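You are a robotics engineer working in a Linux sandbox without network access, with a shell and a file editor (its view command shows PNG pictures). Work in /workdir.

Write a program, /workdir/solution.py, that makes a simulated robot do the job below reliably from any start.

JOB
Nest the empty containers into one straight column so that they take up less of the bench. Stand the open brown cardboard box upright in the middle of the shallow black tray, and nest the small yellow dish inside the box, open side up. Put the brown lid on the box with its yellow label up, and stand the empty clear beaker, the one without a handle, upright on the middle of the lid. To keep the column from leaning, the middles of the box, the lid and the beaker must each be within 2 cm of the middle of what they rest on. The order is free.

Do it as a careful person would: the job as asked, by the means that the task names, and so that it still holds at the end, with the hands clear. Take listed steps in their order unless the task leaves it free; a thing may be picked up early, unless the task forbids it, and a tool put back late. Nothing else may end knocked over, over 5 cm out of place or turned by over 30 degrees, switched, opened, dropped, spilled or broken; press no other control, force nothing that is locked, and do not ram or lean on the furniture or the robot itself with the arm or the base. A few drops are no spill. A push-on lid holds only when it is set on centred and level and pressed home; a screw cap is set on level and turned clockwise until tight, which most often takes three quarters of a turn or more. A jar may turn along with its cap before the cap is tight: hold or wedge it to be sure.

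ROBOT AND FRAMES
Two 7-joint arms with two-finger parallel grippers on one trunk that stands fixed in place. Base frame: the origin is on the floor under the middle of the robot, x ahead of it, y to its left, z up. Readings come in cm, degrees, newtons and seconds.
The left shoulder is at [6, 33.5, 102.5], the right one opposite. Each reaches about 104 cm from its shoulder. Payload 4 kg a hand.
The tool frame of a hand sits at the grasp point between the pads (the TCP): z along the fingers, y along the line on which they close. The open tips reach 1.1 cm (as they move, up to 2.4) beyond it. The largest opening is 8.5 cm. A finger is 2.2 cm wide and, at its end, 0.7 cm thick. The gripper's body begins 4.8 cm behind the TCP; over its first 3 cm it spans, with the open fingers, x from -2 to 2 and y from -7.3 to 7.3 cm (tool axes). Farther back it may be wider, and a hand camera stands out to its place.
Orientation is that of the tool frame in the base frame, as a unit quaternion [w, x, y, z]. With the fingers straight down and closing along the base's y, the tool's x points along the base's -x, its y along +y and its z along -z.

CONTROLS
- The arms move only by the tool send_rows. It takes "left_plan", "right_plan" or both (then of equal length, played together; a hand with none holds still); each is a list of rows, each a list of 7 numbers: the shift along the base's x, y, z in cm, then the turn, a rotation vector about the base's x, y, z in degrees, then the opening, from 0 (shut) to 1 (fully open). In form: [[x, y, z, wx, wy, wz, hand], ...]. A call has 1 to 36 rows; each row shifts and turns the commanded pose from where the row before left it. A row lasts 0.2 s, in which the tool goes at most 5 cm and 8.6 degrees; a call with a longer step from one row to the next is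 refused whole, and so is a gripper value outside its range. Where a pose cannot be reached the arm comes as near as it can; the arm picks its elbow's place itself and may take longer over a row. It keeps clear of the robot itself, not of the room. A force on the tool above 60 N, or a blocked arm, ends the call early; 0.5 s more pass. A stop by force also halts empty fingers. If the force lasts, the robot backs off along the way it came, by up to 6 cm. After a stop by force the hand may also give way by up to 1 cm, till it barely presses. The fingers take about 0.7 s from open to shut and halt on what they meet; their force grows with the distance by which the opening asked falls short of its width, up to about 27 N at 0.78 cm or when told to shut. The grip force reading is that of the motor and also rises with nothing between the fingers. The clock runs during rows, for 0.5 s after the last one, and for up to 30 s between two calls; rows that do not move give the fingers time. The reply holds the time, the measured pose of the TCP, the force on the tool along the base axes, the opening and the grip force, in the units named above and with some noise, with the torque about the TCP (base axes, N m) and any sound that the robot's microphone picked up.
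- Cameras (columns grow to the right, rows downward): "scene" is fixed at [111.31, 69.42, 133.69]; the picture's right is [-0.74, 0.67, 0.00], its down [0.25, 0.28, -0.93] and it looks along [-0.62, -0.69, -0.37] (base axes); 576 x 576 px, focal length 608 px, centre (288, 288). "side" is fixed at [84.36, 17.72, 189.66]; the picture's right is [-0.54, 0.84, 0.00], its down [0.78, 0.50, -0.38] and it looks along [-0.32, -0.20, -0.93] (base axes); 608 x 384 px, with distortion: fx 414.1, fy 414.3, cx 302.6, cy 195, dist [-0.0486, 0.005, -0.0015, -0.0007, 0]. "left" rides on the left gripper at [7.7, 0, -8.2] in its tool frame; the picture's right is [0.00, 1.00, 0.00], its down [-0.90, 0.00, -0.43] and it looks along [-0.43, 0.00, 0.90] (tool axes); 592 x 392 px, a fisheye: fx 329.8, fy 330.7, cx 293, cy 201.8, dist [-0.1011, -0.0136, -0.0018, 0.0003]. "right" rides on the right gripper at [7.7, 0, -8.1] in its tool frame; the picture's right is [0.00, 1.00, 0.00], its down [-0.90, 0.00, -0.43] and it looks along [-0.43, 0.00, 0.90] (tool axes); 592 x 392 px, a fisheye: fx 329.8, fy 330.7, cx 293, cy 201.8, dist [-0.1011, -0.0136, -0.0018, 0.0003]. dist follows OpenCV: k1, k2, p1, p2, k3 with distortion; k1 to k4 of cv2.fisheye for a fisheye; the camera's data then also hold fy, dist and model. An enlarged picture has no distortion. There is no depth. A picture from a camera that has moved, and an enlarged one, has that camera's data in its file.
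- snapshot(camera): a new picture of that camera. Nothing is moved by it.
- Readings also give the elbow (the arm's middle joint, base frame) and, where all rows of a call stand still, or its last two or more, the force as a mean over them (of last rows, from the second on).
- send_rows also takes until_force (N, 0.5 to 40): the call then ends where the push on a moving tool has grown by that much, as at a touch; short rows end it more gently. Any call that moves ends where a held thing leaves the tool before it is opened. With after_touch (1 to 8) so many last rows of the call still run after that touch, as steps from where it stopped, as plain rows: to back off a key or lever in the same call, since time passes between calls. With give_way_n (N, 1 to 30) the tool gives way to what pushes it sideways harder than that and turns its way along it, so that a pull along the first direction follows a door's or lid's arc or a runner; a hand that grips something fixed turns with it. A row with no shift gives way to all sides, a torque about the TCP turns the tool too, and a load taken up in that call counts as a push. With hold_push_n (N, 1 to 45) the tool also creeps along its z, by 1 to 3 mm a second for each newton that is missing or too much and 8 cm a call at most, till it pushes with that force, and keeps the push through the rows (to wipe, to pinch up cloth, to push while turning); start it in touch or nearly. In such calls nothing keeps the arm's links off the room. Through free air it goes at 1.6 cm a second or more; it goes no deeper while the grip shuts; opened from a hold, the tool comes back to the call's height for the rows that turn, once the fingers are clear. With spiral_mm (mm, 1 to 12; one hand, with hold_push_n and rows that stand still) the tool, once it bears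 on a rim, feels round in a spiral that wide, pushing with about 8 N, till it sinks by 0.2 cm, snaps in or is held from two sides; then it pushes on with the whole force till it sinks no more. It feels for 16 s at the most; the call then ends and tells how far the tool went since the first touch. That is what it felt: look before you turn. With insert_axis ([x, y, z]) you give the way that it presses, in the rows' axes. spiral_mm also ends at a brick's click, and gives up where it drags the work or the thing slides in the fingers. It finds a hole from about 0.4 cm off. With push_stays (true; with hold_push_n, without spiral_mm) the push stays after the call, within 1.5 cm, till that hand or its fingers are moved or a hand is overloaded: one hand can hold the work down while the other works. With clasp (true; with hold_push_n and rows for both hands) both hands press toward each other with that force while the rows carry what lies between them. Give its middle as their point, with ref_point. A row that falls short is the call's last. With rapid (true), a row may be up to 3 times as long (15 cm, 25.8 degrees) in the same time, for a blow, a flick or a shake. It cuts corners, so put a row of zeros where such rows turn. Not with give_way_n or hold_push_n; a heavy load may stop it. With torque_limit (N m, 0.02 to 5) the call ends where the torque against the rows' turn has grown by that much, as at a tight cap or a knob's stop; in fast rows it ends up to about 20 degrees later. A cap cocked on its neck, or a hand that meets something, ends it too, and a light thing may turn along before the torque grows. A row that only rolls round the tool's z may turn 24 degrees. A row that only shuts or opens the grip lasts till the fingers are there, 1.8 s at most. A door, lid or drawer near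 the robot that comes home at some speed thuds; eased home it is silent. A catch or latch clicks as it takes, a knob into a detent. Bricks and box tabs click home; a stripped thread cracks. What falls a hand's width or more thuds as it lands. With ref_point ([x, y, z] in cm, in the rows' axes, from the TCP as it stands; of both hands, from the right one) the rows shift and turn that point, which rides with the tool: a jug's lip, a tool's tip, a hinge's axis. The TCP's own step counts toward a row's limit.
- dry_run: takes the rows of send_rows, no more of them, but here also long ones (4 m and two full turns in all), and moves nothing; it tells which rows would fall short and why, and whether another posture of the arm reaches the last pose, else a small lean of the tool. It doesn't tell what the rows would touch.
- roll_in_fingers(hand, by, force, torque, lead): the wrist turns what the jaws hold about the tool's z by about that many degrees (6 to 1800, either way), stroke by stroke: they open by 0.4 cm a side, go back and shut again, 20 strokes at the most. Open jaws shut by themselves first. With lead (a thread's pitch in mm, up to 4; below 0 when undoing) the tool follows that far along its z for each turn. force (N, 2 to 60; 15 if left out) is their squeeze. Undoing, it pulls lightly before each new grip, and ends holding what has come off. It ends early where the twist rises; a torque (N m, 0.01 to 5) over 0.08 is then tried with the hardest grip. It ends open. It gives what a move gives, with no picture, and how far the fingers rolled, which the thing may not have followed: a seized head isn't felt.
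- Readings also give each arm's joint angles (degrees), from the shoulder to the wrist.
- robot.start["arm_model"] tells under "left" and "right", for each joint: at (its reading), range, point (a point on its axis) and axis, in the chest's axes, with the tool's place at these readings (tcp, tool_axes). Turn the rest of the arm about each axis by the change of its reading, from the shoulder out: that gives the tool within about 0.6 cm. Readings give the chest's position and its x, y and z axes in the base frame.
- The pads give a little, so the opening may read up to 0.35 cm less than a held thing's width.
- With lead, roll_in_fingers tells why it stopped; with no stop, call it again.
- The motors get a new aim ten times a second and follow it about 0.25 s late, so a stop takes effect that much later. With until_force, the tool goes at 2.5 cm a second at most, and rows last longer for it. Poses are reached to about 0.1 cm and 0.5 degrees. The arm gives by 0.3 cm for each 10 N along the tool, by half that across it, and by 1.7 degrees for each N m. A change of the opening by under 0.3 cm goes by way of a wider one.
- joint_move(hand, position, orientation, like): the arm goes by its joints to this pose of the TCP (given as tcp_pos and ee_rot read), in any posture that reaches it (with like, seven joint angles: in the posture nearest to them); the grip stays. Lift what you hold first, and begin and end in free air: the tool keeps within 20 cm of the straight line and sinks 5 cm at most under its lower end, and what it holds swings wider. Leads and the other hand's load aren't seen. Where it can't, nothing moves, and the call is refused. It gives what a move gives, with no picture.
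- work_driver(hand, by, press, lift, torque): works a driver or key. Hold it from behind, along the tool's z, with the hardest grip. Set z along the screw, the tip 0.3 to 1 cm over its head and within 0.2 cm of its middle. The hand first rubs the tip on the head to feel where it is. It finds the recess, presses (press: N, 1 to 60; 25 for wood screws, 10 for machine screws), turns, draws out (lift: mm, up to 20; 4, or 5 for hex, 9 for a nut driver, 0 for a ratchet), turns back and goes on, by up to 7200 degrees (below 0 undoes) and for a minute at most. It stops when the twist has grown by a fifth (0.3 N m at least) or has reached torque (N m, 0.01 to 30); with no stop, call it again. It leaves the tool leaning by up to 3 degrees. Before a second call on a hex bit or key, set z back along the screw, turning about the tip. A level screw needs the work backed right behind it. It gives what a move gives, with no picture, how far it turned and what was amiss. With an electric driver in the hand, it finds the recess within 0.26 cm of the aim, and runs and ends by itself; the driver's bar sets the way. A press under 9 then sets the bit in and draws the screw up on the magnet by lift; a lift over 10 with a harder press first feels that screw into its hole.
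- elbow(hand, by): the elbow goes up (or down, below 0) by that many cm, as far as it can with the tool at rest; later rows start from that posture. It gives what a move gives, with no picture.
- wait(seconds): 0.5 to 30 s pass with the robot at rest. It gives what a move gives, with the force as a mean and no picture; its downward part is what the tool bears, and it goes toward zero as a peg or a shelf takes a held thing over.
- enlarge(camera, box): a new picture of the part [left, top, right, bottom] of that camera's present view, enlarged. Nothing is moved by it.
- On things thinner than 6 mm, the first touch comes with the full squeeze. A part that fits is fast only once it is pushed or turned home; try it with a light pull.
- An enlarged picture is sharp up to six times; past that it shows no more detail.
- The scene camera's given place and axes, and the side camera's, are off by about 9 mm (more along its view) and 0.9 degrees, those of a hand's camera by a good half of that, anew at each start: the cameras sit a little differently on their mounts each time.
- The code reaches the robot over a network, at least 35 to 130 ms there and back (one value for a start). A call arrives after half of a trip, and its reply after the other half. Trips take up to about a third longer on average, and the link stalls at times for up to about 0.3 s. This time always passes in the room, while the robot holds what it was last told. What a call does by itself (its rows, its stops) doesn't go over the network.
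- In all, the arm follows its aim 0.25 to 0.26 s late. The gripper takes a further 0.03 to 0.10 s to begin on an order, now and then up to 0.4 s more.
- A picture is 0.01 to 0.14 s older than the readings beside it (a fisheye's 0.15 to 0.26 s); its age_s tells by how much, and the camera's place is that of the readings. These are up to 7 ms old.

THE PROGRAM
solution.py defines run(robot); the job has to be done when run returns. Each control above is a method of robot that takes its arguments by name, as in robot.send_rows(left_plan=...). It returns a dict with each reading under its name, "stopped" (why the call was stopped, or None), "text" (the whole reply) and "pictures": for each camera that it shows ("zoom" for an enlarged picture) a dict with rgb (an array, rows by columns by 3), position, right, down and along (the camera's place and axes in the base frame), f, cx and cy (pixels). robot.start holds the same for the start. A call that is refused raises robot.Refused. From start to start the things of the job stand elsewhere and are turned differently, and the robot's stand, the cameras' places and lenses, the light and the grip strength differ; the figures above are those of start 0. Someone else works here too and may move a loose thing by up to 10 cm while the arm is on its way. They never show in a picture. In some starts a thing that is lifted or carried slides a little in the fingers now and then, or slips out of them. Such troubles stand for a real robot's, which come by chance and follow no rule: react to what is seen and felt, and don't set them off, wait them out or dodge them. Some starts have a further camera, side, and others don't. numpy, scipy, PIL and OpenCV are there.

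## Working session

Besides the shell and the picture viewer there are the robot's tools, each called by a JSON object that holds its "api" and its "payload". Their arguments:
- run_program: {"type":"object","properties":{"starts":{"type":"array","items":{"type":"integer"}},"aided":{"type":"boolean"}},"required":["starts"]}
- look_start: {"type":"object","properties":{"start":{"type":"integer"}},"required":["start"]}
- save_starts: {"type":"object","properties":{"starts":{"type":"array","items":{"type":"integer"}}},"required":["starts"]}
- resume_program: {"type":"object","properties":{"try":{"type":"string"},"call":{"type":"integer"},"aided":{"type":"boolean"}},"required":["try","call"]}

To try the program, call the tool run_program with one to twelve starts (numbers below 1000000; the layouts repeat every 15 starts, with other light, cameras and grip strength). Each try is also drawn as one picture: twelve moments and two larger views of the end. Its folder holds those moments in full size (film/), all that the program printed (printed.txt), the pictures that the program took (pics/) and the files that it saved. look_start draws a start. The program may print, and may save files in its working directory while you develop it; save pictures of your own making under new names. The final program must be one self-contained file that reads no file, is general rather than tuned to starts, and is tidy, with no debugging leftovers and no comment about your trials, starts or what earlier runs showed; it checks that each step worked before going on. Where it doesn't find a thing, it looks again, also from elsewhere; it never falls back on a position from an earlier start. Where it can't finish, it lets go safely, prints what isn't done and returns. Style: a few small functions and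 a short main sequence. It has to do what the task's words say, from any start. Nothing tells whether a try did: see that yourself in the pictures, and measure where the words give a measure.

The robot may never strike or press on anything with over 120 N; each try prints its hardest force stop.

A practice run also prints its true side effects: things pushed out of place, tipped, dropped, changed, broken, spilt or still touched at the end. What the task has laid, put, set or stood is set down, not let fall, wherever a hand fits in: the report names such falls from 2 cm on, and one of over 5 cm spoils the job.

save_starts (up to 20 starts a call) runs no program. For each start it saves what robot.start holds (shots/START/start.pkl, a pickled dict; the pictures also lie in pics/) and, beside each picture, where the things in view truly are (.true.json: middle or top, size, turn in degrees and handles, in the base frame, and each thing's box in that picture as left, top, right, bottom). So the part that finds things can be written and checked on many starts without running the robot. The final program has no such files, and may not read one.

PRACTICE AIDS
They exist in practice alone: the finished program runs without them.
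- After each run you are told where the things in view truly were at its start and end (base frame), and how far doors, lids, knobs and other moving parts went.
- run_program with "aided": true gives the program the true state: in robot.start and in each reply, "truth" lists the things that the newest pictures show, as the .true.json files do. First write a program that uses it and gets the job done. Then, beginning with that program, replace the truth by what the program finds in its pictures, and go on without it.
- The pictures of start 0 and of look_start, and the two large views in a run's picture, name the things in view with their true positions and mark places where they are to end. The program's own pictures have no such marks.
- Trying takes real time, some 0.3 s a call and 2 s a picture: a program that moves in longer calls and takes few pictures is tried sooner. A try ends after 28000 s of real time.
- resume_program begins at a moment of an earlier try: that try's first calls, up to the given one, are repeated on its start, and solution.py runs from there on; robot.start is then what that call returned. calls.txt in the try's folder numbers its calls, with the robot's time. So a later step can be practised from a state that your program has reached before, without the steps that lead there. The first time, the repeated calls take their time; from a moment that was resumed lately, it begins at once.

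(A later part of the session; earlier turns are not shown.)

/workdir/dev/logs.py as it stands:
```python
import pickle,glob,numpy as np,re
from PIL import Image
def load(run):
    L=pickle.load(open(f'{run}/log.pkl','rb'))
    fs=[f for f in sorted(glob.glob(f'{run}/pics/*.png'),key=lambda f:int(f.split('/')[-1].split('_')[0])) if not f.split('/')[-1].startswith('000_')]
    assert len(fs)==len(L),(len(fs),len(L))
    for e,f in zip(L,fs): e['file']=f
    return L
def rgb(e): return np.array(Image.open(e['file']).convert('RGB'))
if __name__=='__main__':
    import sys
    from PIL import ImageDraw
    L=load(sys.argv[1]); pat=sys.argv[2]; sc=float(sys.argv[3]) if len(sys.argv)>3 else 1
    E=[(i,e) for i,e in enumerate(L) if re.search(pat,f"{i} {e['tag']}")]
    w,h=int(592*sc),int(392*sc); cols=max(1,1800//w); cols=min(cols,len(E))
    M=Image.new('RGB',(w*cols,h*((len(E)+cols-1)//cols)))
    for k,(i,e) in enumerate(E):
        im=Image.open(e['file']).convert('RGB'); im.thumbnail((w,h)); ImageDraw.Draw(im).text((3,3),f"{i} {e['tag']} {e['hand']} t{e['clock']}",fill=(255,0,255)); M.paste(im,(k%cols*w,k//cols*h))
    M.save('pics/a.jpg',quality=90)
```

```bash
cd /workdir/dev && wc -l p*.py && cat p1_geometry.py p2_vision.py
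```

```text
  152 p1_geometry.py
  342 p2_vision.py
  135 p3_hands.py
  360 p4_job.py
   94 p9_debug.py
 1083 total
"""Nest the box, the dish, the lid and the beaker into one column in the black tray.

The hand cameras are calibrated on the bench's own texture, and each thing is found by fitting
its outline in several pictures. Lengths are in cm, angles in degrees. A pose is a 4 x 4 matrix;
that of a thing lies at the middle of its foot, with x along its length.
"""
import itertools
from collections import namedtuple

import cv2
import numpy as np
from numpy.linalg import inv, norm
from scipy.optimize import least_squares
from scipy.spatial.transform import Rotation

# The wall's thickness (None: treated as solid), the radii of the rim, the foot and the corners, and the colour.
Shape = namedtuple("Shape", "size wall radii tone")
SHAPES = {
    "tray": Shape((15.0, 11.0, 2.2), 0.4, (0.25, 0.55, 1.2), "black"),
    "lid": Shape((11.1, 7.7, 1.6), None, (0, 0, 0), "brown"),
    "box": Shape((10.6, 7.2, 3.8), 0.2, (0, 0, 0), "brown"),
    "dish": Shape((7.0, 5.0, 2.2), 0.3, (0.1, 0.75, 0.8), "yellow"),
    "beaker": Shape((7.1, 7.1, 9.5), None, (0, 0, 0), "line"),
}
LABEL, RIM_RADIUS, SPOUT_RADIUS = (6.0, 2.8), 3.45, 3.8

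# From the bottom up: what each thing rests on, how high above that one's foot, and how far off its middle it may be.
COLUMN = {"box": ("tray", 0.4, 1.5), "dish": ("box", 0.2, 2.2), "lid": ("box", 2.4, 1.0), "beaker": ("lid", 1.65, 1.2)}

# The width gripped, the opening before that, the squeeze in newtons (the open box crushes easily), the
# fingertips' heights above the foot (the best first), and the hand's headings, each with its place along
# the thing. The dish is pinched by an end wall, since the fingers would jam in the box beside it.
FULL_OPENING = 8.5
Grip = namedtuple("Grip", "width opening force heights places")
GRIPS = {
    "box": Grip(7.2, FULL_OPENING, 4.5, (2.0, 2.6), [(0, 0), (180, 0)]),
    "dish": Grip(0.3, 2.6, 0, (1.1,), list(itertools.product((90, -90), (3.35, -3.35)))),
    "lid": Grip(7.7, FULL_OPENING, 13, (0.25, 0.7), [(0, 0), (180, 0)]),
    "beaker": Grip(7.1, FULL_OPENING, 13, (6.0,), [(side + turn, 0) for side in (0, 180) for turn in range(-40, 41, 20)]),
}

# The stretch of bench that is searched (x from, x to, y from, y to), a first guess of its height,
# and the left hand's places for looking it over (x, y, height above it, heading, lean).
AREA, BENCH_GUESS = (40, 94, -64, 64), 86.0
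SURVEY = [(56, 24, 24, -125, 5), (62, 30, 22, -65, 25), (58, 8, 24, -10, 25), (56, 20, 20, 50, 10),
          (60, 25, 17, 0, 0), (55, 25, 19, 0, 45), (58, 38, 24, 0, 30)]


class Trouble(Exception):
    """A step did not go as planned."""


# ---------------------------------------------------------------- geometry

def frame(position=(0, 0, 0), yaw=0.0, pitch=0.0, roll=0.0):
    pose = np.eye(4)
    pose[:3, :3] = Rotation.from_euler("ZYX", (yaw, pitch, roll), degrees=True).as_matrix()
    pose[:3, 3] = position
    return pose


def twist(values):
    """The pose of a shift and a rotation vector."""
    pose = np.eye(4)
    pose[:3, :3] = cv2.Rodrigues(np.radians(np.asarray(values[3:6], float)))[0]
    pose[:3, 3] = values[:3]
    return pose


def hand_frame(x, y, z, heading, lean, roll=0.0):
    """A tool pose with the camera on the heading's side and the fingers leaning that way."""
    return frame((x, y, z), heading, -lean, 180 + roll)


def shifted(pose, x=0.0, y=0.0, z=0.0):
    moved = pose.copy()
    moved[:3, 3] += (x, y, z)
    return moved


def coordinates(pose):
    """The arguments of hand_frame that give this tool pose."""
    yaw, pitch, roll = Rotation.from_matrix(pose[:3, :3] * (1, -1, -1)).as_euler("ZYX", degrees=True)
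    return np.array([*pose[:3, 3], yaw, -pitch, roll])


def apply(pose, points):
    return np.asarray(points) @ pose[:3, :3].T + pose[:3, 3]


def apart(first, second):
    """The level distance between two poses."""
    return norm(first[:2, 3] - second[:2, 3])


def yaw_of(pose):
    return np.degrees(np.arctan2(pose[1, 0], pose[0, 0]))


def tilt_of(pose):
    return np.degrees(np.arccos(np.clip(pose[2, 2], -1, 1)))


def rotation_between(start, end):
    return Rotation.from_matrix(end[:3, :3] @ start[:3, :3].T).as_rotvec(degrees=True)


def lattice(xs, ys, zs, step=1.0):
    """Points that fill a block."""
    axes = [np.linspace(a, b, int(np.ceil(abs(b - a) / step)) + 1) for a, b in (xs, ys, zs)]
    return np.stack(np.meshgrid(*axes), -1).reshape(-1, 3)


def tip_reach(opening):
    """How far the fingertips stand beyond the TCP; they swing on links as they shut."""
    return np.sqrt(5.7 ** 2 - (opening / 2 - 0.5) ** 2) - 3.2


def finger_blocks(opening):
    """Blocks in the tool frame that cover the pads, their brackets and the links."""
    inner, tip = opening / 2, tip_reach(opening)
    spans = [(1.1, inner, inner + 0.9, tip, tip - 2.4, 0.5), (1.4, inner, inner + 1.8, tip - 2.7, tip - 3.8, 1),
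             (2.0, inner, inner + 2.6, tip - 4.2, -4.8, 1.4), (2.0, 0, 6.5 + opening / 10, -4.8, -7.8, 2)]
    return [lattice((-half, half), (side * near, side * far), (low, high), step)
            for half, near, far, low, high, step in spans for side in (1, -1)]


def hand_points(opening):
    """Points in the tool frame that fill the fingers, the gripper's body and the camera."""
    return np.vstack([*finger_blocks(opening), lattice((-4.2, 4.2), (-4.2, 4.2), (-8, -16), 2.8),
                      lattice((4, 10), (-2, 2), (-7, -11), 2), lattice((-7, -4), (-2, 2), (-7, -12), 2.5),
                      lattice((4, 9), (-4.5, 4.5), (-14, -17), 3)])


def thing_points(name):
    length, width, height = SHAPES[name].size
    return lattice((-length / 2, length / 2), (-width / 2, width / 2), (0, height), 2.5)


def outside(name, pose, points):
    """How far points lie beside a thing's walls, and how far above its top."""
    (length, width, height), (x, y, z) = SHAPES[name].size, apply(inv(pose), points).T
    beside = np.hypot(x, y) - SPOUT_RADIUS if name == "beaker" else np.maximum(abs(x) - length / 2, abs(y) - width / 2)
    return beside, z - height


def gap(name, pose, points):
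    """The least distance of points from a thing, which may be hollow; below zero where they touch it."""
    (_, _, height), wall, _, _ = SHAPES[name]
    beside, above = outside(name, pose, points)
    within = np.minimum(-beside, above + height) - (wall or np.inf)
    return np.maximum.reduce([beside, above, within]).min()

# ---------------------------------------------------------------- pictures

def ramp(values, low, high):
    return np.clip((values - low) / (high - low), 0, 1).astype(np.float32)


def sample(image, pixels):
    pixels = pixels.astype(np.float32)
    return cv2.remap(image, pixels[..., 0], pixels[..., 1], cv2.INTER_LINEAR)


class View:
    """A hand camera's picture, with maps of the colours that tell the things from the bench."""

    def __init__(self, picture, mount, hand_blocks):
        self.given = np.eye(4)
        self.given[:3] = np.column_stack([picture[key] for key in ("right", "down", "along", "position")])
        self.pose = self.given @ mount
        self.focal = np.array([picture["f"], picture.get("fy", picture["f"])])
        self.centre = np.array([picture["cx"], picture["cy"]])
        self.dist = picture.get("dist") if picture.get("model") == "fisheye" else None
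        self.rgb = cv2.GaussianBlur(picture["rgb"].astype(np.float32), (0, 0), 0.7) + 6
        self.free = self.free_of(hand_blocks)

    def project(self, points):
        local = apply(inv(self.pose), points)
        radius = np.hypot(local[..., 0], local[..., 1]) + 1e-9
        angle = np.minimum(np.arctan2(radius, local[..., 2]), 1.3)
        bent = np.tan(angle) if self.dist is None else angle * np.polyval([*self.dist[::-1], 1], angle ** 2)
        return local[..., :2] * (bent / radius)[..., None] * self.focal + self.centre

    def free_of(self, blocks):
        """The pixels that show the room: inside the lens's circle and not covered by a hand."""
        rows, columns = np.indices(self.rgb.shape[:2])
        free = (np.hypot(columns - self.centre[0], rows - self.centre[1]) < 0.89 * self.focal[0]).astype(np.uint8)
        for block in blocks:
            cv2.fillConvexPoly(free, cv2.convexHull(self.project(block).astype(np.int32)), 0)
        return cv2.erode(free, np.ones((9, 9)), borderValue=0).astype(np.float32)

    def colours(self):
        """Redness, yellowness and brightness, as logarithms."""
        red, green, blue = np.log(self.rgb).transpose(2, 0, 1)
        return np.dstack([red - green, green - blue, green])

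    def split_tones(self, bench_colour):
        """Per tone a map of where it is, and a map that is linear in the light, for exact edges."""
        red, yellow, bright = (self.colours() - (*bench_colour, 0)).transpose(2, 0, 1)
        self.bare = (abs(red) < 0.05) & (abs(yellow) < 0.13) & (self.free > 0)
        dark = np.median(bright[self.bare] if self.bare.any() else bright) - bright
        line = cv2.morphologyEx(bright.astype(np.float32), cv2.MORPH_BLACKHAT,
                                cv2.getStructuringElement(cv2.MORPH_ELLIPSE, (13, 13)))
        self.tones = {
            "brown": ramp(red, 0.035, 0.085) * ramp(-dark, -2.3, -1.9) * ramp(-yellow, -0.9, -0.7),
            "yellow": ramp(yellow, 0.35, 0.65) * ramp(-red, -0.14, -0.08),
            "black": ramp(dark, 0.6, 1.1) * ramp(-red - yellow, 0.05, 0.2),
        }
        plain = cv2.blur(np.maximum(self.bare, self.tones["brown"]), (15, 15))
        self.tones["line"] = ramp(line, 0.08, 0.35) * ramp(plain, 0.1, 0.3)
        r, g, b = self.rgb.transpose(2, 0, 1)
        self.linear = {"brown": r - g * np.float32(np.exp(bench_colour[0])), "black": -g, "line": line,
                       "yellow": g - b * np.float32(np.exp(bench_colour[1]))}
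        for tone in ("brown", "yellow"):
            lit = self.linear[tone + " rim"] = r * cv2.dilate(self.tones[tone], np.ones((3, 3)))
            self.tones[tone + " rim"] = ramp(lit / np.maximum(cv2.dilate(lit, np.ones((9, 9))), 30), 0.55, 0.9)


def ground(area, height, step):
    """A grid of points on a level plane; area is (x from, x to, y from, y to)."""
    x, y = np.meshgrid(np.arange(area[0], area[1], step), np.arange(area[2], area[3], step), indexing="ij")
    return np.dstack([x, y, np.full_like(x, height)]).astype(np.float32)


def bench_colour_in(views):
    """The commonest warm colour."""
    colours = np.vstack([view.colours()[view.free > 0][::7, :2] for view in views])
    colours = colours[colours.sum(1) > 0.2]
    counts, reds, yellows = np.histogram2d(*colours.T, bins=50, range=((-0.1, 0.6), (-0.1, 0.9)))
    i, j = np.unravel_index(cv2.GaussianBlur(counts, (0, 0), 1.5).argmax(), counts.shape)
    return np.median(colours[(abs(colours - (reds[i], yellows[j])) < (0.05, 0.1)).all(1)], 0)


# ---------------------------------------------------------------- calibration

def bench_texture(view, grid):
    """The bench's marks as seen from straight above, and where a whole patch of them shows."""
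    pixels = view.project(grid)
    bright = np.log(sample(view.rgb[..., 1], pixels) + 1)
    bare = cv2.erode((sample(view.bare.astype(np.float32), pixels) > 0.9).astype(np.uint8), np.ones((5, 5)))
    marks = np.clip(bright - cv2.GaussianBlur(bright, (0, 0), 5), -0.1, 0.1) * bare
    return marks, (cv2.blur(bare.astype(np.float32), (27, 27)) > 0.97).astype(np.uint8)


def matching_marks(first, second, search, half=13):
    """Yield a patch's place in the first texture and how far it is shifted in the second."""
    margin = search + half
    both = np.zeros_like(first[1])
    both[margin:-margin, margin:-margin] = (first[1] & second[1])[margin:-margin, margin:-margin]
    corners = cv2.goodFeaturesToTrack(first[0], 40, 0.02, half, mask=both, blockSize=half)
    for j, i in [] if corners is None else corners[:, 0].astype(int):
        match = cv2.matchTemplate(second[0][i - margin:i + margin + 1, j - margin:j + margin + 1],
                                  first[0][i - half:i + half + 1, j - half:j + half + 1], cv2.TM_CCOEFF_NORMED)
        _, peak, _, (b, a) = cv2.minMaxLoc(match)
        if peak > 0.6 and 0 < a < 2 * search and 0 < b < 2 * search:
            yield (i, j), (a - search + summit(*match[a - 1:a + 2, b]), b - search + summit(*match[a, b - 1:b + 2]))


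def summit(before, peak, after):
    """Where a parabola through three samples is highest."""
    return np.clip(0.5 * (before - after) / np.minimum(before - 2 * peak + after, -1e-9), -1, 1)


def calibration(views, area, height, step=0.125):
    """The camera's mounting error and the bench's height that make all views of its marks agree, or None."""
    guess, given = np.array([0, 0, 0, 0, 0, 0, height], float), np.array([view.given for view in views])

    def landing(poses, rays, level):
        rays = np.einsum("nij,nj->ni", poses[:, :3, :3], rays)
        return poses[:, :2, 3] + rays[:, :2] * ((level - poses[:, 2, 3]) / rays[:, 2])[:, None]

    def misfit(values):
        poses = given @ twist(values)
        return (landing(poses[one], rays_one, values[6]) - landing(poses[two], rays_two, values[6])).ravel()

    for search, noise in ((36, 0.3), (6, 0.04)):
        for view in views:
            view.pose = view.given @ twist(guess)
        grid = ground(area, guess[6], step)
        textures = [bench_texture(view, grid) for view in views]
        pairs = [(a, b, apply(inv(views[a].pose), grid[at]), apply(inv(views[b].pose), grid[at] + (step * dx, step * dy, 0)))
                 for a, b in itertools.combinations(range(len(views)), 2)
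                 for at, (dx, dy) in matching_marks(textures[a], textures[b], search)]
        if len(pairs) < 60:
            return None
        one, two, rays_one, rays_two = map(np.array, zip(*pairs))
        guess = least_squares(misfit, guess, loss="cauchy", f_scale=noise, max_nfev=60).x
    for view in views:
        view.pose = view.given @ twist(guess)
    return (twist(guess), guess[6]) if np.median(abs(misfit(guess))) < 0.06 else None


# ---------------------------------------------------------------- finding things

def edge_model(name):
    """Rows of (point, direction of the edge, direction out of the tone, normals of its two faces, radius)."""
    (length, width, height), _, (rim, foot, corner), _ = SHAPES[name]
    up, one = np.array([0, 0, 1.0]), np.ones(3)
    if name == "beaker":
        axes = [frame(yaw=yaw)[:3, :2].T for yaw in range(0, 360, 6)]
        return np.array([(RIM_RADIUS * out + (height - 0.1) * up, along, out, up, -up, 0 * one) for out, along in axes])
    rows = []
    for side in range(4):
        out, along, _ = frame(yaw=90 * side)[:3, :3].T
        depth, half = (np.array([length, width]) / 2)[[side % 2, 1 - side % 2]]
        for offset in np.linspace(-1, 1, int(3.5 * half)) * (half - corner - 0.3):
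            rows.append(((depth - rim) * out + offset * along + (height - rim) * up, along, out + up, out, up, rim * one))
            rows.append(((depth - foot) * out + offset * along + foot * up, along, out - up, out, -up, foot * one))
        for level in [] if corner else np.arange(0.4, height - 0.3, 0.6):
            rows.append((depth * out + half * along + level * up, up, out + along, out, along, 0 * one))
        for offset in np.linspace(-0.8, 0.8, 10) if name == "lid" else []:
            point = (LABEL[side % 2] * out + offset * LABEL[1 - side % 2] * along) / 2 + (height + 0.03) * up
            rows.append((point, along, -out, up, -up, 0 * one))
    return np.array(rows)


EDGES = {name: edge_model(name) for name in SHAPES}
# How far a fit may move a pose along and about x, y and z.
FREE, LEVEL, STANDING = (3, 3, 1, 12, 12, 30), (3, 3, 1, 1e-3, 1e-3, 30), (3, 3, 1e-4, 1e-3, 1e-3, 30)
HELD = (0.5, 0.5, 0.5, 8, 8, 8)
LEAST_AGREEMENT = {"tray": 0.65, "lid": 0.7, "box": 0.7, "dish": 0.7, "beaker": 0.55}


def hides(name, pose, points, eye, from_behind):
    """Which points this thing hides from the eye or, with from_behind, also forms the background of."""
    (length, width, height), wall, _, _ = SHAPES[name]
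    points, eye = apply(inv(pose), points), apply(inv(pose), eye)
    rays = eye - points + 1e-9
    ends = (np.array([[[-length / 2, -width / 2, 0]], [[length / 2, width / 2, height]]]) - points) / rays
    enter, leave = ends.min(0).max(1), ends.max(0).min(1)
    hidden = (enter < leave) & ((leave > 0.005) | from_behind)
    if wall and not from_behind:
        at_rim = points + rays * ends[1][:, 2:]
        hidden &= (enter > 0) | (abs(at_rim[:, :2]) > (length / 2 - wall - 0.2, width / 2 - wall - 0.2)).any(1)
    return hidden


def outline(view, name, pose, others):
    """The thing's outline where the view shows it: points, their pixels, outward normals and the tone to look for.

    Down in another container a thing's walls lie in deep shade, so there its rim counts as its outline.
    """
    edges, eye, tone = EDGES[name], view.pose[:3, 3], SHAPES[name].tone
    base = others.get(COLUMN[name][0]) if name in ("box", "dish") else None
    sunk = base is not None and apart(pose, base) < 3 and pose[2, 3] < base[2, 3] + 1.5
    rays = apply(inv(pose), eye) - edges[:, 0]
    facing = np.einsum("nij,nj->ni", edges[:, 3:5], rays) > 0
    points, along, out, face, _, radius = edges.transpose(1, 0, 2)
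    across = np.cross(along, rays)
    across *= (np.sign((across * out).sum(1)) / norm(across, axis=1))[:, None]
    points = points + radius * across
    pixels, ahead, beyond = view.project(apply(pose, [points, points + 0.1 * along, points + 0.1 * across]))
    normals = (ahead - pixels) @ [[0, 1], [-1, 0]]
    normals *= (np.sign((normals * (beyond - pixels)).sum(1)) / (norm(normals, axis=1) + 1e-9))[:, None]
    shown = (edges[:, 4, 2] == 1 if sunk else facing[:, 0] != facing[:, 1]) & (sample(view.free, pixels[None])[0] > 0.9)
    for other, place in others.items():
        if other not in (name, "beaker"):
            alike = SHAPES[other].tone == tone
            hidden = hides(other, place, apply(pose, points + 0.25 * alike * across), eye, alike)
            shown &= ~hidden | ((face[:, 2] == 1) & (name == "lid"))
    return points[shown], pixels[shown], normals[shown], tone + " rim" * int(sunk)


def edge_response(image, tone, pixels, normals, offsets, gap):
    """How much the map looks like an edge (or a dark line) at offsets along the normals."""
    def strip(shift):
        return sample(image, pixels[:, None] + normals[:, None] * (offsets + shift)[..., None])
    if tone == "line":
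        return strip(0) - (strip(-2.5 * gap) + strip(2.5 * gap)) / 2
    return strip(-gap) - strip(gap)


def edge_offsets(view, tone, pixels, normals, search):
    """How many pixels away each outline point finds its edge, and how clear that edge is."""
    offsets, rows = np.linspace(-search, search, 2 * int(search) + 1), np.arange(len(pixels))
    response = edge_response(view.tones[tone], tone, pixels, normals, offsets, 2.0)
    best = (response - 0.3 * abs(offsets) / search).argmax(1)
    close = offsets[best, None] + np.linspace(-2.5, 2.5, 11)
    slope = edge_response(view.linear[tone], tone, pixels, normals, close, 0.8)
    peak = slope[:, 1:-1].argmax(1) + 1
    exact = close[rows, peak] + 0.5 * summit(*(slope[rows, peak + k] for k in (-1, 0, 1)))
    return exact, np.clip(response[rows, best], 0, 1)


def agreement(views, name, pose, others):
    """The share of the visible outline that lies on clear edges; less where too little of it is in view."""
    hits = []
    for view in views:
        _, pixels, normals, tone = outline(view, name, pose, others)
        if len(pixels):
            offsets, clear = edge_offsets(view, tone, pixels, normals, 4)
            hits.extend((clear > 0.35) & (abs(offsets) < 2.5))
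    return sum(hits) / max(len(hits), 12 if len(views) == 1 else 66)


def fit(views, name, start, others, slack, searches=(1.2, 0.8, 0.5, 0.3, 0.2, 0.2)):
    """Move a pose, within the slack of its six axes, till the outline lies on the edges in all views."""
    middle = frame((0, 0, SHAPES[name].size[2] / 2))
    values, nudges = np.zeros(6), np.diag([0.01] * 3 + [0.1] * 3)
    stiffness = np.diag(1 / np.square((*slack[:5], 1e-3) if name == "beaker" else slack))

    def pose_at(values):
        return start @ middle @ twist(values) @ inv(middle)

    for search in searches:
        pose, nudged, rows = pose_at(values), [pose_at(values + nudge) for nudge in nudges], [np.zeros((0, 9))]
        for view in views:
            points, pixels, normals, tone = outline(view, name, pose, others)
            if len(points):
                span = max(3.0, search * view.focal[0] / norm(view.pose[:3, 3] - apply(pose, middle[:3, 3])))
                slopes = ((view.project(np.array([apply(p, points) for p in nudged])) - pixels) * normals).sum(2).T
                rows.append(np.column_stack([slopes / nudges.diagonal(), *edge_offsets(view, tone, pixels, normals, span),
                                             np.full(len(points), span)]))
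        rows, change = np.vstack(rows), np.zeros(6)
        slopes, (offsets, clear, span) = rows[:, :6], rows[:, 6:].T
        for tolerance in (0.6, 0.35, 0.2):
            weighted = slopes.T * 0.2 * clear ** 2 / (1 + ((offsets - slopes @ change) / (tolerance * span)) ** 2)
            change = np.linalg.solve(weighted @ slopes + stiffness, weighted @ offsets - stiffness @ values)
        values = values + change
    return pose_at(values)


def top_view(views, maps, grid):
    """The mean of the views' maps on a level grid."""
    total, count = 0, 0.3
    for view, image in zip(views, maps):
        pixels = view.project(grid)
        total, count = total + sample(image * view.free, pixels), count + sample(view.free, pixels)
    return total / count


def stencil(name, yaw, step):
    """Plus one just inside the thing's top edge and minus one just outside; a ring for the beaker."""
    length, width, _ = SHAPES[name].size
    half = step * int((np.hypot(length, width) / 2 + 1.5) / step)
    x, y, _ = abs(apply(frame(yaw=-yaw), ground((-half, half + step / 2) * 2, 0, step))).transpose(2, 0, 1)
    if name == "beaker":
        out = abs(np.hypot(x, y) - RIM_RADIUS) - 0.25
    else:
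        out = np.maximum(x - length / 2, y - width / 2)
    if name == "lid":
        out = np.maximum(out, -np.maximum(x - LABEL[0] / 2, y - LABEL[1] / 2))
    inside, outside = (out <= 0) & (out > -1.5), (out > 0) & (out < 1)
    return inside / inside.sum() - outside / outside.sum()


def candidates(views, name, area, level, count, step=0.25):
    """The likeliest poses of a thing that stands upright at about this level."""
    grid = ground(area, level + SHAPES[name].size[2], step)
    seen = top_view(views, [view.tones[SHAPES[name].tone] for view in views], grid)
    yaws = [0] if name == "beaker" else range(-90, 90, 10)
    match = np.array([cv2.filter2D(seen, -1, stencil(name, yaw, step), borderType=cv2.BORDER_CONSTANT) for yaw in yaws])
    for _ in range(count):
        k, i, j = np.unravel_index(match.argmax(), match.shape)
        if match[k, i, j] < 0.1:
            return
        yield frame((*grid[i, j, :2], level), yaws[k])
        match[:, max(0, i - 10):i + 11, max(0, j - 10):j + 11] = 0


def turned_to_spout(views, pose):
    """The beaker's pose with its x toward the spout, where the rim's line bulges out."""
    turns = [pose @ frame(yaw=yaw) for yaw in range(0, 360, 6)]
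    probes = np.array([apply(turn, [(SPOUT_RADIUS, 0, 9.4), (RIM_RADIUS - 0.05, 0, 9.4)]) for turn in turns])
    bulge = top_view(views, [view.tones["line"] for view in views], probes) @ (1, -1)
    return turns[np.argmax(np.roll(bulge, 1) + bulge + np.roll(bulge, -1))]



def guesses(views, name, area, bench):
    """Poses to start fits from: standing on the bench, then resting higher up, then tilted."""
    upright = []
    for level in (0, 2, 4):
        for pose in candidates(views, name, area, bench + level, 4):
            upright.append(pose)
            yield pose
    for pose, (pitch, roll) in itertools.product(upright[::2], ((18, 0), (-18, 0), (0, 22), (0, -22))):
        yield pose @ frame((0, 0, 0.8), 0, pitch, roll)


def best_fit(views, name, starts, others, bench):
    """The fit that agrees best with the views, or None if none does well enough."""
    best, best_share = None, LEAST_AGREEMENT[name]
    for start in starts:
        pose = fit(views, name, fit(views, name, start, others, STANDING, (1.2, 0.8)), others, FREE)
        share = agreement(views, name, pose, others)
        lowest = apply(pose, thing_points(name))[:, 2].min() - bench
        propped = any(apart(pose, place) < 13 for other, place in others.items() if other != name)
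        if share > best_share and -0.6 < lowest < (5 if propped else 1):
            best, best_share = pose, share + 0.03
        if best_share > 0.9:
            break
    return best
```

```bash
cd /workdir/dev && cat p3_hands.py p9_debug.py build.sh ed.py lv.py
```

```text
# ---------------------------------------------------------------- the hands

class Hand:
    """One arm with its gripper and its camera. load names what it carries, hold is that thing's pose in the tool."""

    def __init__(self, robot, name):
        self.robot, self.name, self.side = robot, name, 1 if name == "left" else -1
        self.shoulder = np.add(robot.start["arm_model"][name]["point"][1], robot.start["chest position"])
        self.read(robot.start)
        self.aim, self.opening = self.pose, FULL_OPENING
        self.mount, self.bench_colour = np.eye(4), None
        self.load = self.hold = None

    def read(self, reply):
        self.pose = frame(reply[f"{self.name}_tcp_pos"])
        self.pose[:3, :3] = Rotation.from_quat(np.roll(reply[f"{self.name}_ee_rot"], -1)).as_matrix()
        self.width, self.force, self.joints = (reply[f"{self.name}_{key}"] for key in ("width", "gripper_force", "joint angles"))
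        return reply.get("stopped")

    def bearing(self, pose):
        x, y, _ = pose[:3, 3] - self.shoulder
        return np.degrees(np.arctan2(y, x))

    def spare_reach(self, pose):
        """How far a pose lies within what the arm can stretch and fold to and the wrist can turn to."""
        stretch = norm(apply(pose, (0, 0, -31)) - self.shoulder)
        return min(72.3 - stretch, stretch - 29, (135 - abs(yaw_of(pose) - self.bearing(pose))) / 5)

    def send(self, rows, touch=None):
        limit = {"until_force": touch} if touch else {}
        rows = [[*map(float, row), float(self.opening / FULL_OPENING)] for row in rows]
        return self.read(self.robot.send_rows(**{f"{self.name}_plan": rows}, **limit))

    def steps(self, goals, step, turn, eased):
        """The poses, one a row, from the present aim through the goals."""
        knots = np.array([coordinates(pose) for pose in (self.aim, *goals)])
        legs = abs(np.diff(knots, axis=0))
        times = np.cumsum([0, *np.maximum(norm(legs[:, :3], axis=1) / step, legs[:, 3:].sum(1) / turn) + 1e-6])
        shares = np.linspace(0, 1, int(times[-1] * (1.6 if eased else 1)) + 3)
        shares = (1 - np.cos(np.pi * shares)) / 2 if eased else shares
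        return [hand_frame(*(np.interp(share * times[-1], times, axis) for axis in knots.T)) for share in shares]

    def move(self, *goals, step=3.0, turn=8.0, touch=None):
        """Go through poses. With touch, go evenly and stop at that force; returns whether that happened."""
        poses = self.steps(goals, step, turn, eased=not touch)
        rows = [(*(after - before)[:3, 3], *rotation_between(before, after)) for before, after in zip(poses, poses[1:])]
        for first in range(0, len(rows), 36):
            stopped = self.send(rows[first:first + 36], touch)
            if stopped:
                self.aim = self.pose
                if "left the tool" in stopped and not self.load:
                    return self.move(*goals, step=step, turn=turn, touch=touch)
                self.check_load()
                if "left the tool" in stopped or not touch:
                    raise Trouble(f"the {self.name} hand was {stopped}")
                return True
        short = norm((self.pose - poses[-1])[:3, 3])
        self.aim = self.pose if short > 0.5 else poses[-1]
        self.check_load()
        if short > 2:
            raise Trouble(f"the {self.name} arm fell short")
        return False

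    def grip(self, opening):
        self.opening = opening
        self.send(np.zeros((3, 6)))

    def squeeze(self, name):
        """Shut the fingers bit by bit till they hold a thing just firmly enough."""
        grip = GRIPS[name]
        for short in np.arange(0.3 + grip.force / 100, 1.3, 0.12):
            self.grip(max(0, grip.width - short))
            if self.force >= grip.force:
                break
        if not self.grips(name):
            raise Trouble(f"the fingers did not get hold of the {name}")

    def grips(self, name):
        width = GRIPS[name].width
        return abs(self.width - width) < min(0.75, 0.7 * width) and self.width > self.opening + 0.1

    def check_load(self):
        if self.load and not self.grips(self.load):
            raise Trouble(f"the {self.load} slipped out of the fingers")

    def unwind(self, pose):
        """Go to a pose by the joints, into the posture with the elbow up."""
        quaternion = np.roll(Rotation.from_matrix(pose[:3, :3]).as_quat(), 1)
        self.read(self.robot.joint_move(hand=self.name, position=pose[:3, 3].tolist(), orientation=quaternion.tolist(),
                                        like=[0, 20, 0, 80, 0, 65, abs(yaw_of(pose))]))
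        self.aim = pose

    def look(self):
        """A picture taken at rest."""
        self.read(self.robot.wait(seconds=0.5))
        self.aim = self.pose
        picture = self.robot.snapshot(camera=self.name)["pictures"][self.name]
        view = View(picture, self.mount, [apply(self.pose, block) for block in finger_blocks(self.width)])
        if self.bench_colour is not None:
            view.split_tones(self.bench_colour)
        return view

    def points(self):
        """Points in the tool frame that fill the hand and its load."""
        load = [apply(self.hold, thing_points(self.load))] if self.load else []
        return np.vstack([hand_points(self.width), hand_points(self.opening), *load])


def grasps(name):
    """Yield tool poses in the thing's frame that grip it, each with how much less good it is than the best."""
    grip, top = GRIPS[name], SHAPES[name].size[2]
    for (heading, place), low, lean in itertools.product(grip.places, grip.heights, (5, 15, 20, 25, 30, 38)):
        tip = low + 1.1 * np.sin(np.radians(lean))
        beyond = (top - tip) / 2 / np.cos(np.radians(lean)) - tip_reach(grip.width)
        grasp = hand_frame(place, 0, (top + tip) / 2, heading, lean) @ frame((0, 0, beyond))
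        if gap(name, np.eye(4), apply(grasp, hand_points(grip.opening))) > 0.2:
            yield grasp, 0.1 * abs(lean - 21) + 3 * (low - grip.heights[0])


def overlap(name):
    """How far the fingers reach down below the thing's top."""
    return SHAPES[name].size[2] - GRIPS[name].heights[0]


def lid_path(goal, hand):
    """Lid poses that hook one corner over the box, draw each skirt up against its wall and then lower the rest."""
    length, width, _ = SHAPES["box"].size
    x, y = -np.sign(hand.aim[:3, 0] @ goal[:3, 0]), hand.side * np.sign(goal[1, 1])
    corner = frame((-x * (length / 2 + 0.08), -y * (width / 2 + 0.08), 0))
    ways = [(0.4, 0.4, 2.1, 5.5, 12), (0.4, 0.4, 0.85, 5.5, 12), (0.4, -0.25, 0.85, 5.5, 12), (-0.3, -0.25, 0.85, 5.5, 12),
            (-0.35, -0.28, 0.85, 0, 12), (-0.3, -0.5, 0.85, 0, 12), (-0.28, -0.55, 0.85, 0, 0), (-0.15, -0.3, 0.5, 0, 0)]
    return [goal @ frame((x * (length / 2 + out_x), y * (width / 2 + out_y), height), 0, x * pitch, -y * roll) @ corner
            for out_x, out_y, height, pitch, roll in ways]


# ================================================================ development wrapper
import pickle, time, traceback
np.set_printoptions(suppress=True, linewidth=200, precision=2)
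NAMES = {'antistatic tray': 'tray', 'repair job box': 'box', 'scrap dish': 'dish', 'job box lid': 'lid', 'lab beaker': 'beaker'}
LOG, TRUTH, STATE, NOTES = [], {}, dict(clock=0, tag='survey'), []
def say(*a): print(f"t{STATE['clock']:.0f}", *a)
def note(*a): say(*a); NOTES.append(f"t{STATE['clock']:.0f} " + ' '.join(map(str, a))[:90])
def terr(name, P):
    if name not in TRUTH: return np.r_[P[:3, 3], yaw_of(P), tilt_of(P)]
    c, yaw, tilt = TRUTH[name]; a = (yaw_of(P) - yaw + 90) % 180 - 90
    return np.r_[apply(P, (0, 0, SHAPES[name].size[2] / 2)) - c, a, tilt_of(P), tilt]
class Proxy:
    def __init__(s, r): s._r = r; s.start = r.start; s.Refused = r.Refused
    def __getattr__(s, k):
        f = getattr(s._r, k)
        def call(**kw):
            rep = f(**kw); STATE['clock'] = rep.get('clock', STATE['clock'])
            if k == 'snapshot':
                STATE['pic'] = {a: b for a, b in rep['pictures'][kw['camera']].items() if a != 'rgb'}; STATE['truth'] = rep.get('truth', [])
                for t in STATE['truth']:
                    if 'centre' in t and t['name'] in NAMES: TRUTH[NAMES[t['name']]] = (np.array(t['centre']), t['yaw'], t['tilt'])
            if rep.get('stopped'): say('   stop:', rep['stopped'].split(';')[0].replace('the force on the tool changed by as much as was asked', 'touch')[:130])
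            for l in rep.get('text', '').split('\n'):
                if 'sound' in l: note('   ', l[:120])
            return rep
        return call
def wrapm(cls, name):
    def deco(g):
        old = getattr(cls, name) if cls else globals()[name]
        new = lambda *a, **k: g(old, *a, **k)
        setattr(cls, name, new) if cls else globals().__setitem__(name, new)
    return deco
@wrapm(Hand, 'look')
def _(old, h):
    aim = h.aim; v = old(h); b = STATE['bench']
    LOG.append(dict(tag=STATE['tag'], hand=h.name, pose=h.pose.copy(), aim=aim, width=h.width, clock=STATE['clock'], truth=STATE['truth'], pic=STATE['pic'],
                    things=dict(b.things), mount=h.mount, colour=h.bench_colour, load=h.load, hold=h.hold, bench=b.height, joints=h.joints))
    e = norm((h.pose - aim)[:3, 3]); a = norm(rotation_between(h.pose, aim))
    if e > 0.4 or a > 1: say(f'   off aim #{len(LOG) - 1}', (h.pose - aim)[:3, 3], round(a, 1), h.joints)
    return v
@wrapm(Bench, 'calibrate')
def _(old, b, h):
    t = time.process_time(); r = old(b, h); say('calibrated', h.name, len(r), h.mount[:3, 3], round(b.height, 2), h.bench_colour, round(time.process_time() - t), 's'); return r
@wrapm(Bench, 'survey')
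def _(old, b):
    STATE['bench'] = b; old(b); say('free spots', len(b.free_spots))
@wrapm(Bench, 'find')
def _(old, b, views, name, area):
    before = b.things.get(name); r = old(b, views, name, area)
    if not r: say(f'  find #{len(LOG) - 1}', name, 'NOT FOUND')
    else: say(f'  find #{len(LOG) - 1}', name, terr(name, b.things[name]), 'agr %.2f' % agreement(views, name, b.things[name], b.things), 'MOVED %.1f' % apart(before, b.things[name]) if before is not None and apart(before, b.things[name]) > 0.6 else '')
    return r
@wrapm(Bench, 'locate')
def _(old, b, name): STATE['tag'] = 'locate ' + name; return old(b, name)
@wrapm(Bench, 'confirm')
def _(old, b, view, name, tol):
    P = fit([view], name, b.things[name], b.things, STANDING, (0.7, 0.5, 0.3, 0.2))
    say(f'  confirm #{len(LOG) - 1}', name, terr(name, P), 'agr %.2f' % agreement([view], name, P, b.things), len(outline(view, name, P, b.things)[0]), 'shift %.2f' % apart(P, b.things[name]))
    return old(b, view, name, tol)
@wrapm(Bench, 'travel')
def _(old, b, h, goal):
    if h.load: say('  travel', h.load, 'direct cost', np.round(b.route(h, [goal])[1:], 1))
    return old(b, h, goal)
@wrapm(None, 'check_hold')
def _(old, b, h):
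    before = h.hold; v = old(b, h)
    say(f'  hold #{len(LOG) - 1}', h.load, 'was', terr(h.load, h.pose @ before), 'now', terr(h.load, h.pose @ h.hold), 'agr %.2f' % agreement([v], h.load, h.pose @ h.hold, {}), 'w', h.width); return v
@wrapm(None, 'pick')
def _(old, b, h, name, grasp):
    STATE['tag'] = 'pick ' + name; say('PICK', name, h.name, coordinates(b.things[name] @ grasp)); old(b, h, name, grasp); say('  lifted w', h.width, round(h.opening, 2), h.force)
@wrapm(None, 'put')
def _(old, b, h, goal):
    STATE['tag'] = 'put ' + h.load; STATE['goal'] = goal; say('PUT', h.load, coordinates(goal @ inv(h.hold)))
    if apart(goal, b.things['tray']) > 4: note('aside', h.load)
    return old(b, h, goal)
@wrapm(None, 'release')
def _(old, b, h):
    if h.load and 'goal' in STATE: say('  release', h.load, 'off goal', (h.pose @ h.hold - STATE['goal'])[:3, 3], 'w', h.width)
    return old(b, h)
@wrapm(None, 'advance')
def _(old, b, name):
    if len(LOG) > 110: raise KeyboardInterrupt
    try: return old(b, name)
    except Trouble as e: note(name + ':', e); raise
_run = run
def run(robot):
    try: _run(Proxy(robot))
    except BaseException: NOTES.append(traceback.format_exc()[-600:]); traceback.print_exc()
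    finally:
        pickle.dump(LOG, open('log.pkl', 'wb'))
        b = STATE['bench']; text = '\n'.join(NOTES[-8:]) + f"\nplaced {[n for n in COLUMN if b.placed(n)]} pics {len(LOG)} t {STATE['clock']:.0f} cpu {time.process_time():.0f}"
        print(text + '\n' + '.' * 0)
#!/bin/sh
cd /workdir
cat dev/p1_geometry.py dev/p2_vision.py dev/p3_hands.py dev/p4_job.py > solution.py
for f in "$@"; do cat dev/$f.py >> solution.py; done
python3 -c "import solution" && wc -l solution.py
def sub(f,*pairs):
    f='/workdir/dev/'+f+'.py'; s=open(f).read()
    for a,b in zip(pairs[::2],pairs[1::2]):
        assert s.count(a)==1,(f,a,s.count(a)); s=s.replace(a,b)
    open(f,'w').write(s)
import sys; sys.path.insert(0,'dev')
import logs,pickle,re,time
from PIL import Image, ImageDraw
for f in ('p1_geometry','p2_vision'): exec(open(f'dev/{f}.py').read())
np.set_printoptions(suppress=True,linewidth=200,precision=2)
NAMES = {'antistatic tray':'tray','repair job box':'box','scrap dish':'dish','job box lid':'lid','lab beaker':'beaker'}
def truth(e):
    return {NAMES[t['name']]:frame((t['centre'][0],t['centre'][1],t['centre'][2]-SHAPES[NAMES[t['name']]].size[2]/2),t['yaw']) for t in e['truth'] if 'centre' in t and t['name'] in NAMES}
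def load(run):
    L=logs.load(run)
    for h in ('left','right'):
        E=[e for e in L if e['hand']==h]; last=E[-1]
        for e in E: e['mount'],e['colour']=last['mount'],last['colour']
    return L
def mk(e):
    v=View(dict(e['pic'],rgb=logs.rgb(e)),e['mount'],[apply(e['pose'],b) for b in finger_blocks(e['width'])]); v.e=e; v.split_tones(e['colour']); return v
def err(P,T): return np.r_[P[:3,3]-T[:3,3],(yaw_of(P)-yaw_of(T)+90)%180-90,tilt_of(P)]
def draw(v,things,others=None,scale=1):
    im=logs.rgb(v.e).copy(); im[v.free<0.5]=im[v.free<0.5]//2+40
    im=cv2.resize(im,None,fx=scale,fy=scale,interpolation=cv2.INTER_CUBIC)
    for n,P in things.items():
        _,px,nm,tone=outline(v,n,P,things if others is None else others)
        if len(px)==0: continue
        o,c=edge_offsets(v,tone,px,nm,4)
        for p,ok in zip(px,(c>0.35)&(abs(o)<2.5)): cv2.circle(im,tuple(np.round((p+0.5)*scale-0.5).astype(int)),1,(0,255,0) if ok else (255,0,255),-1)
    return im
def sheet(ims,cols=3,out='pics/a.jpg'):
    while len(ims)%cols: ims.append(np.zeros_like(ims[0]))
    Image.fromarray(np.vstack([np.hstack(ims[i:i+cols]) for i in range(0,len(ims),cols)])).save(out,quality=88)
if __name__=='__main__':
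    # lv.py truth|est RUN idx... [RUN idx...]
    ims=[]
    for a in sys.argv[2:]:
        if not a.isdigit(): L=load(a); continue
        e=L[int(a)]; v=mk(e)
        im=logs.rgb(e).copy() if sys.argv[1]=='raw' else draw(v,truth(e) if sys.argv[1]=='truth' else L[min(int(a)+1,len(L)-1)]['things'])
        cv2.putText(im,f"{a} {e['tag']} t{e['clock']:.0f}",(3,14),0,0.5,(255,255,255)); ims.append(im)
    sheet(ims,min(3,len(ims)))
```

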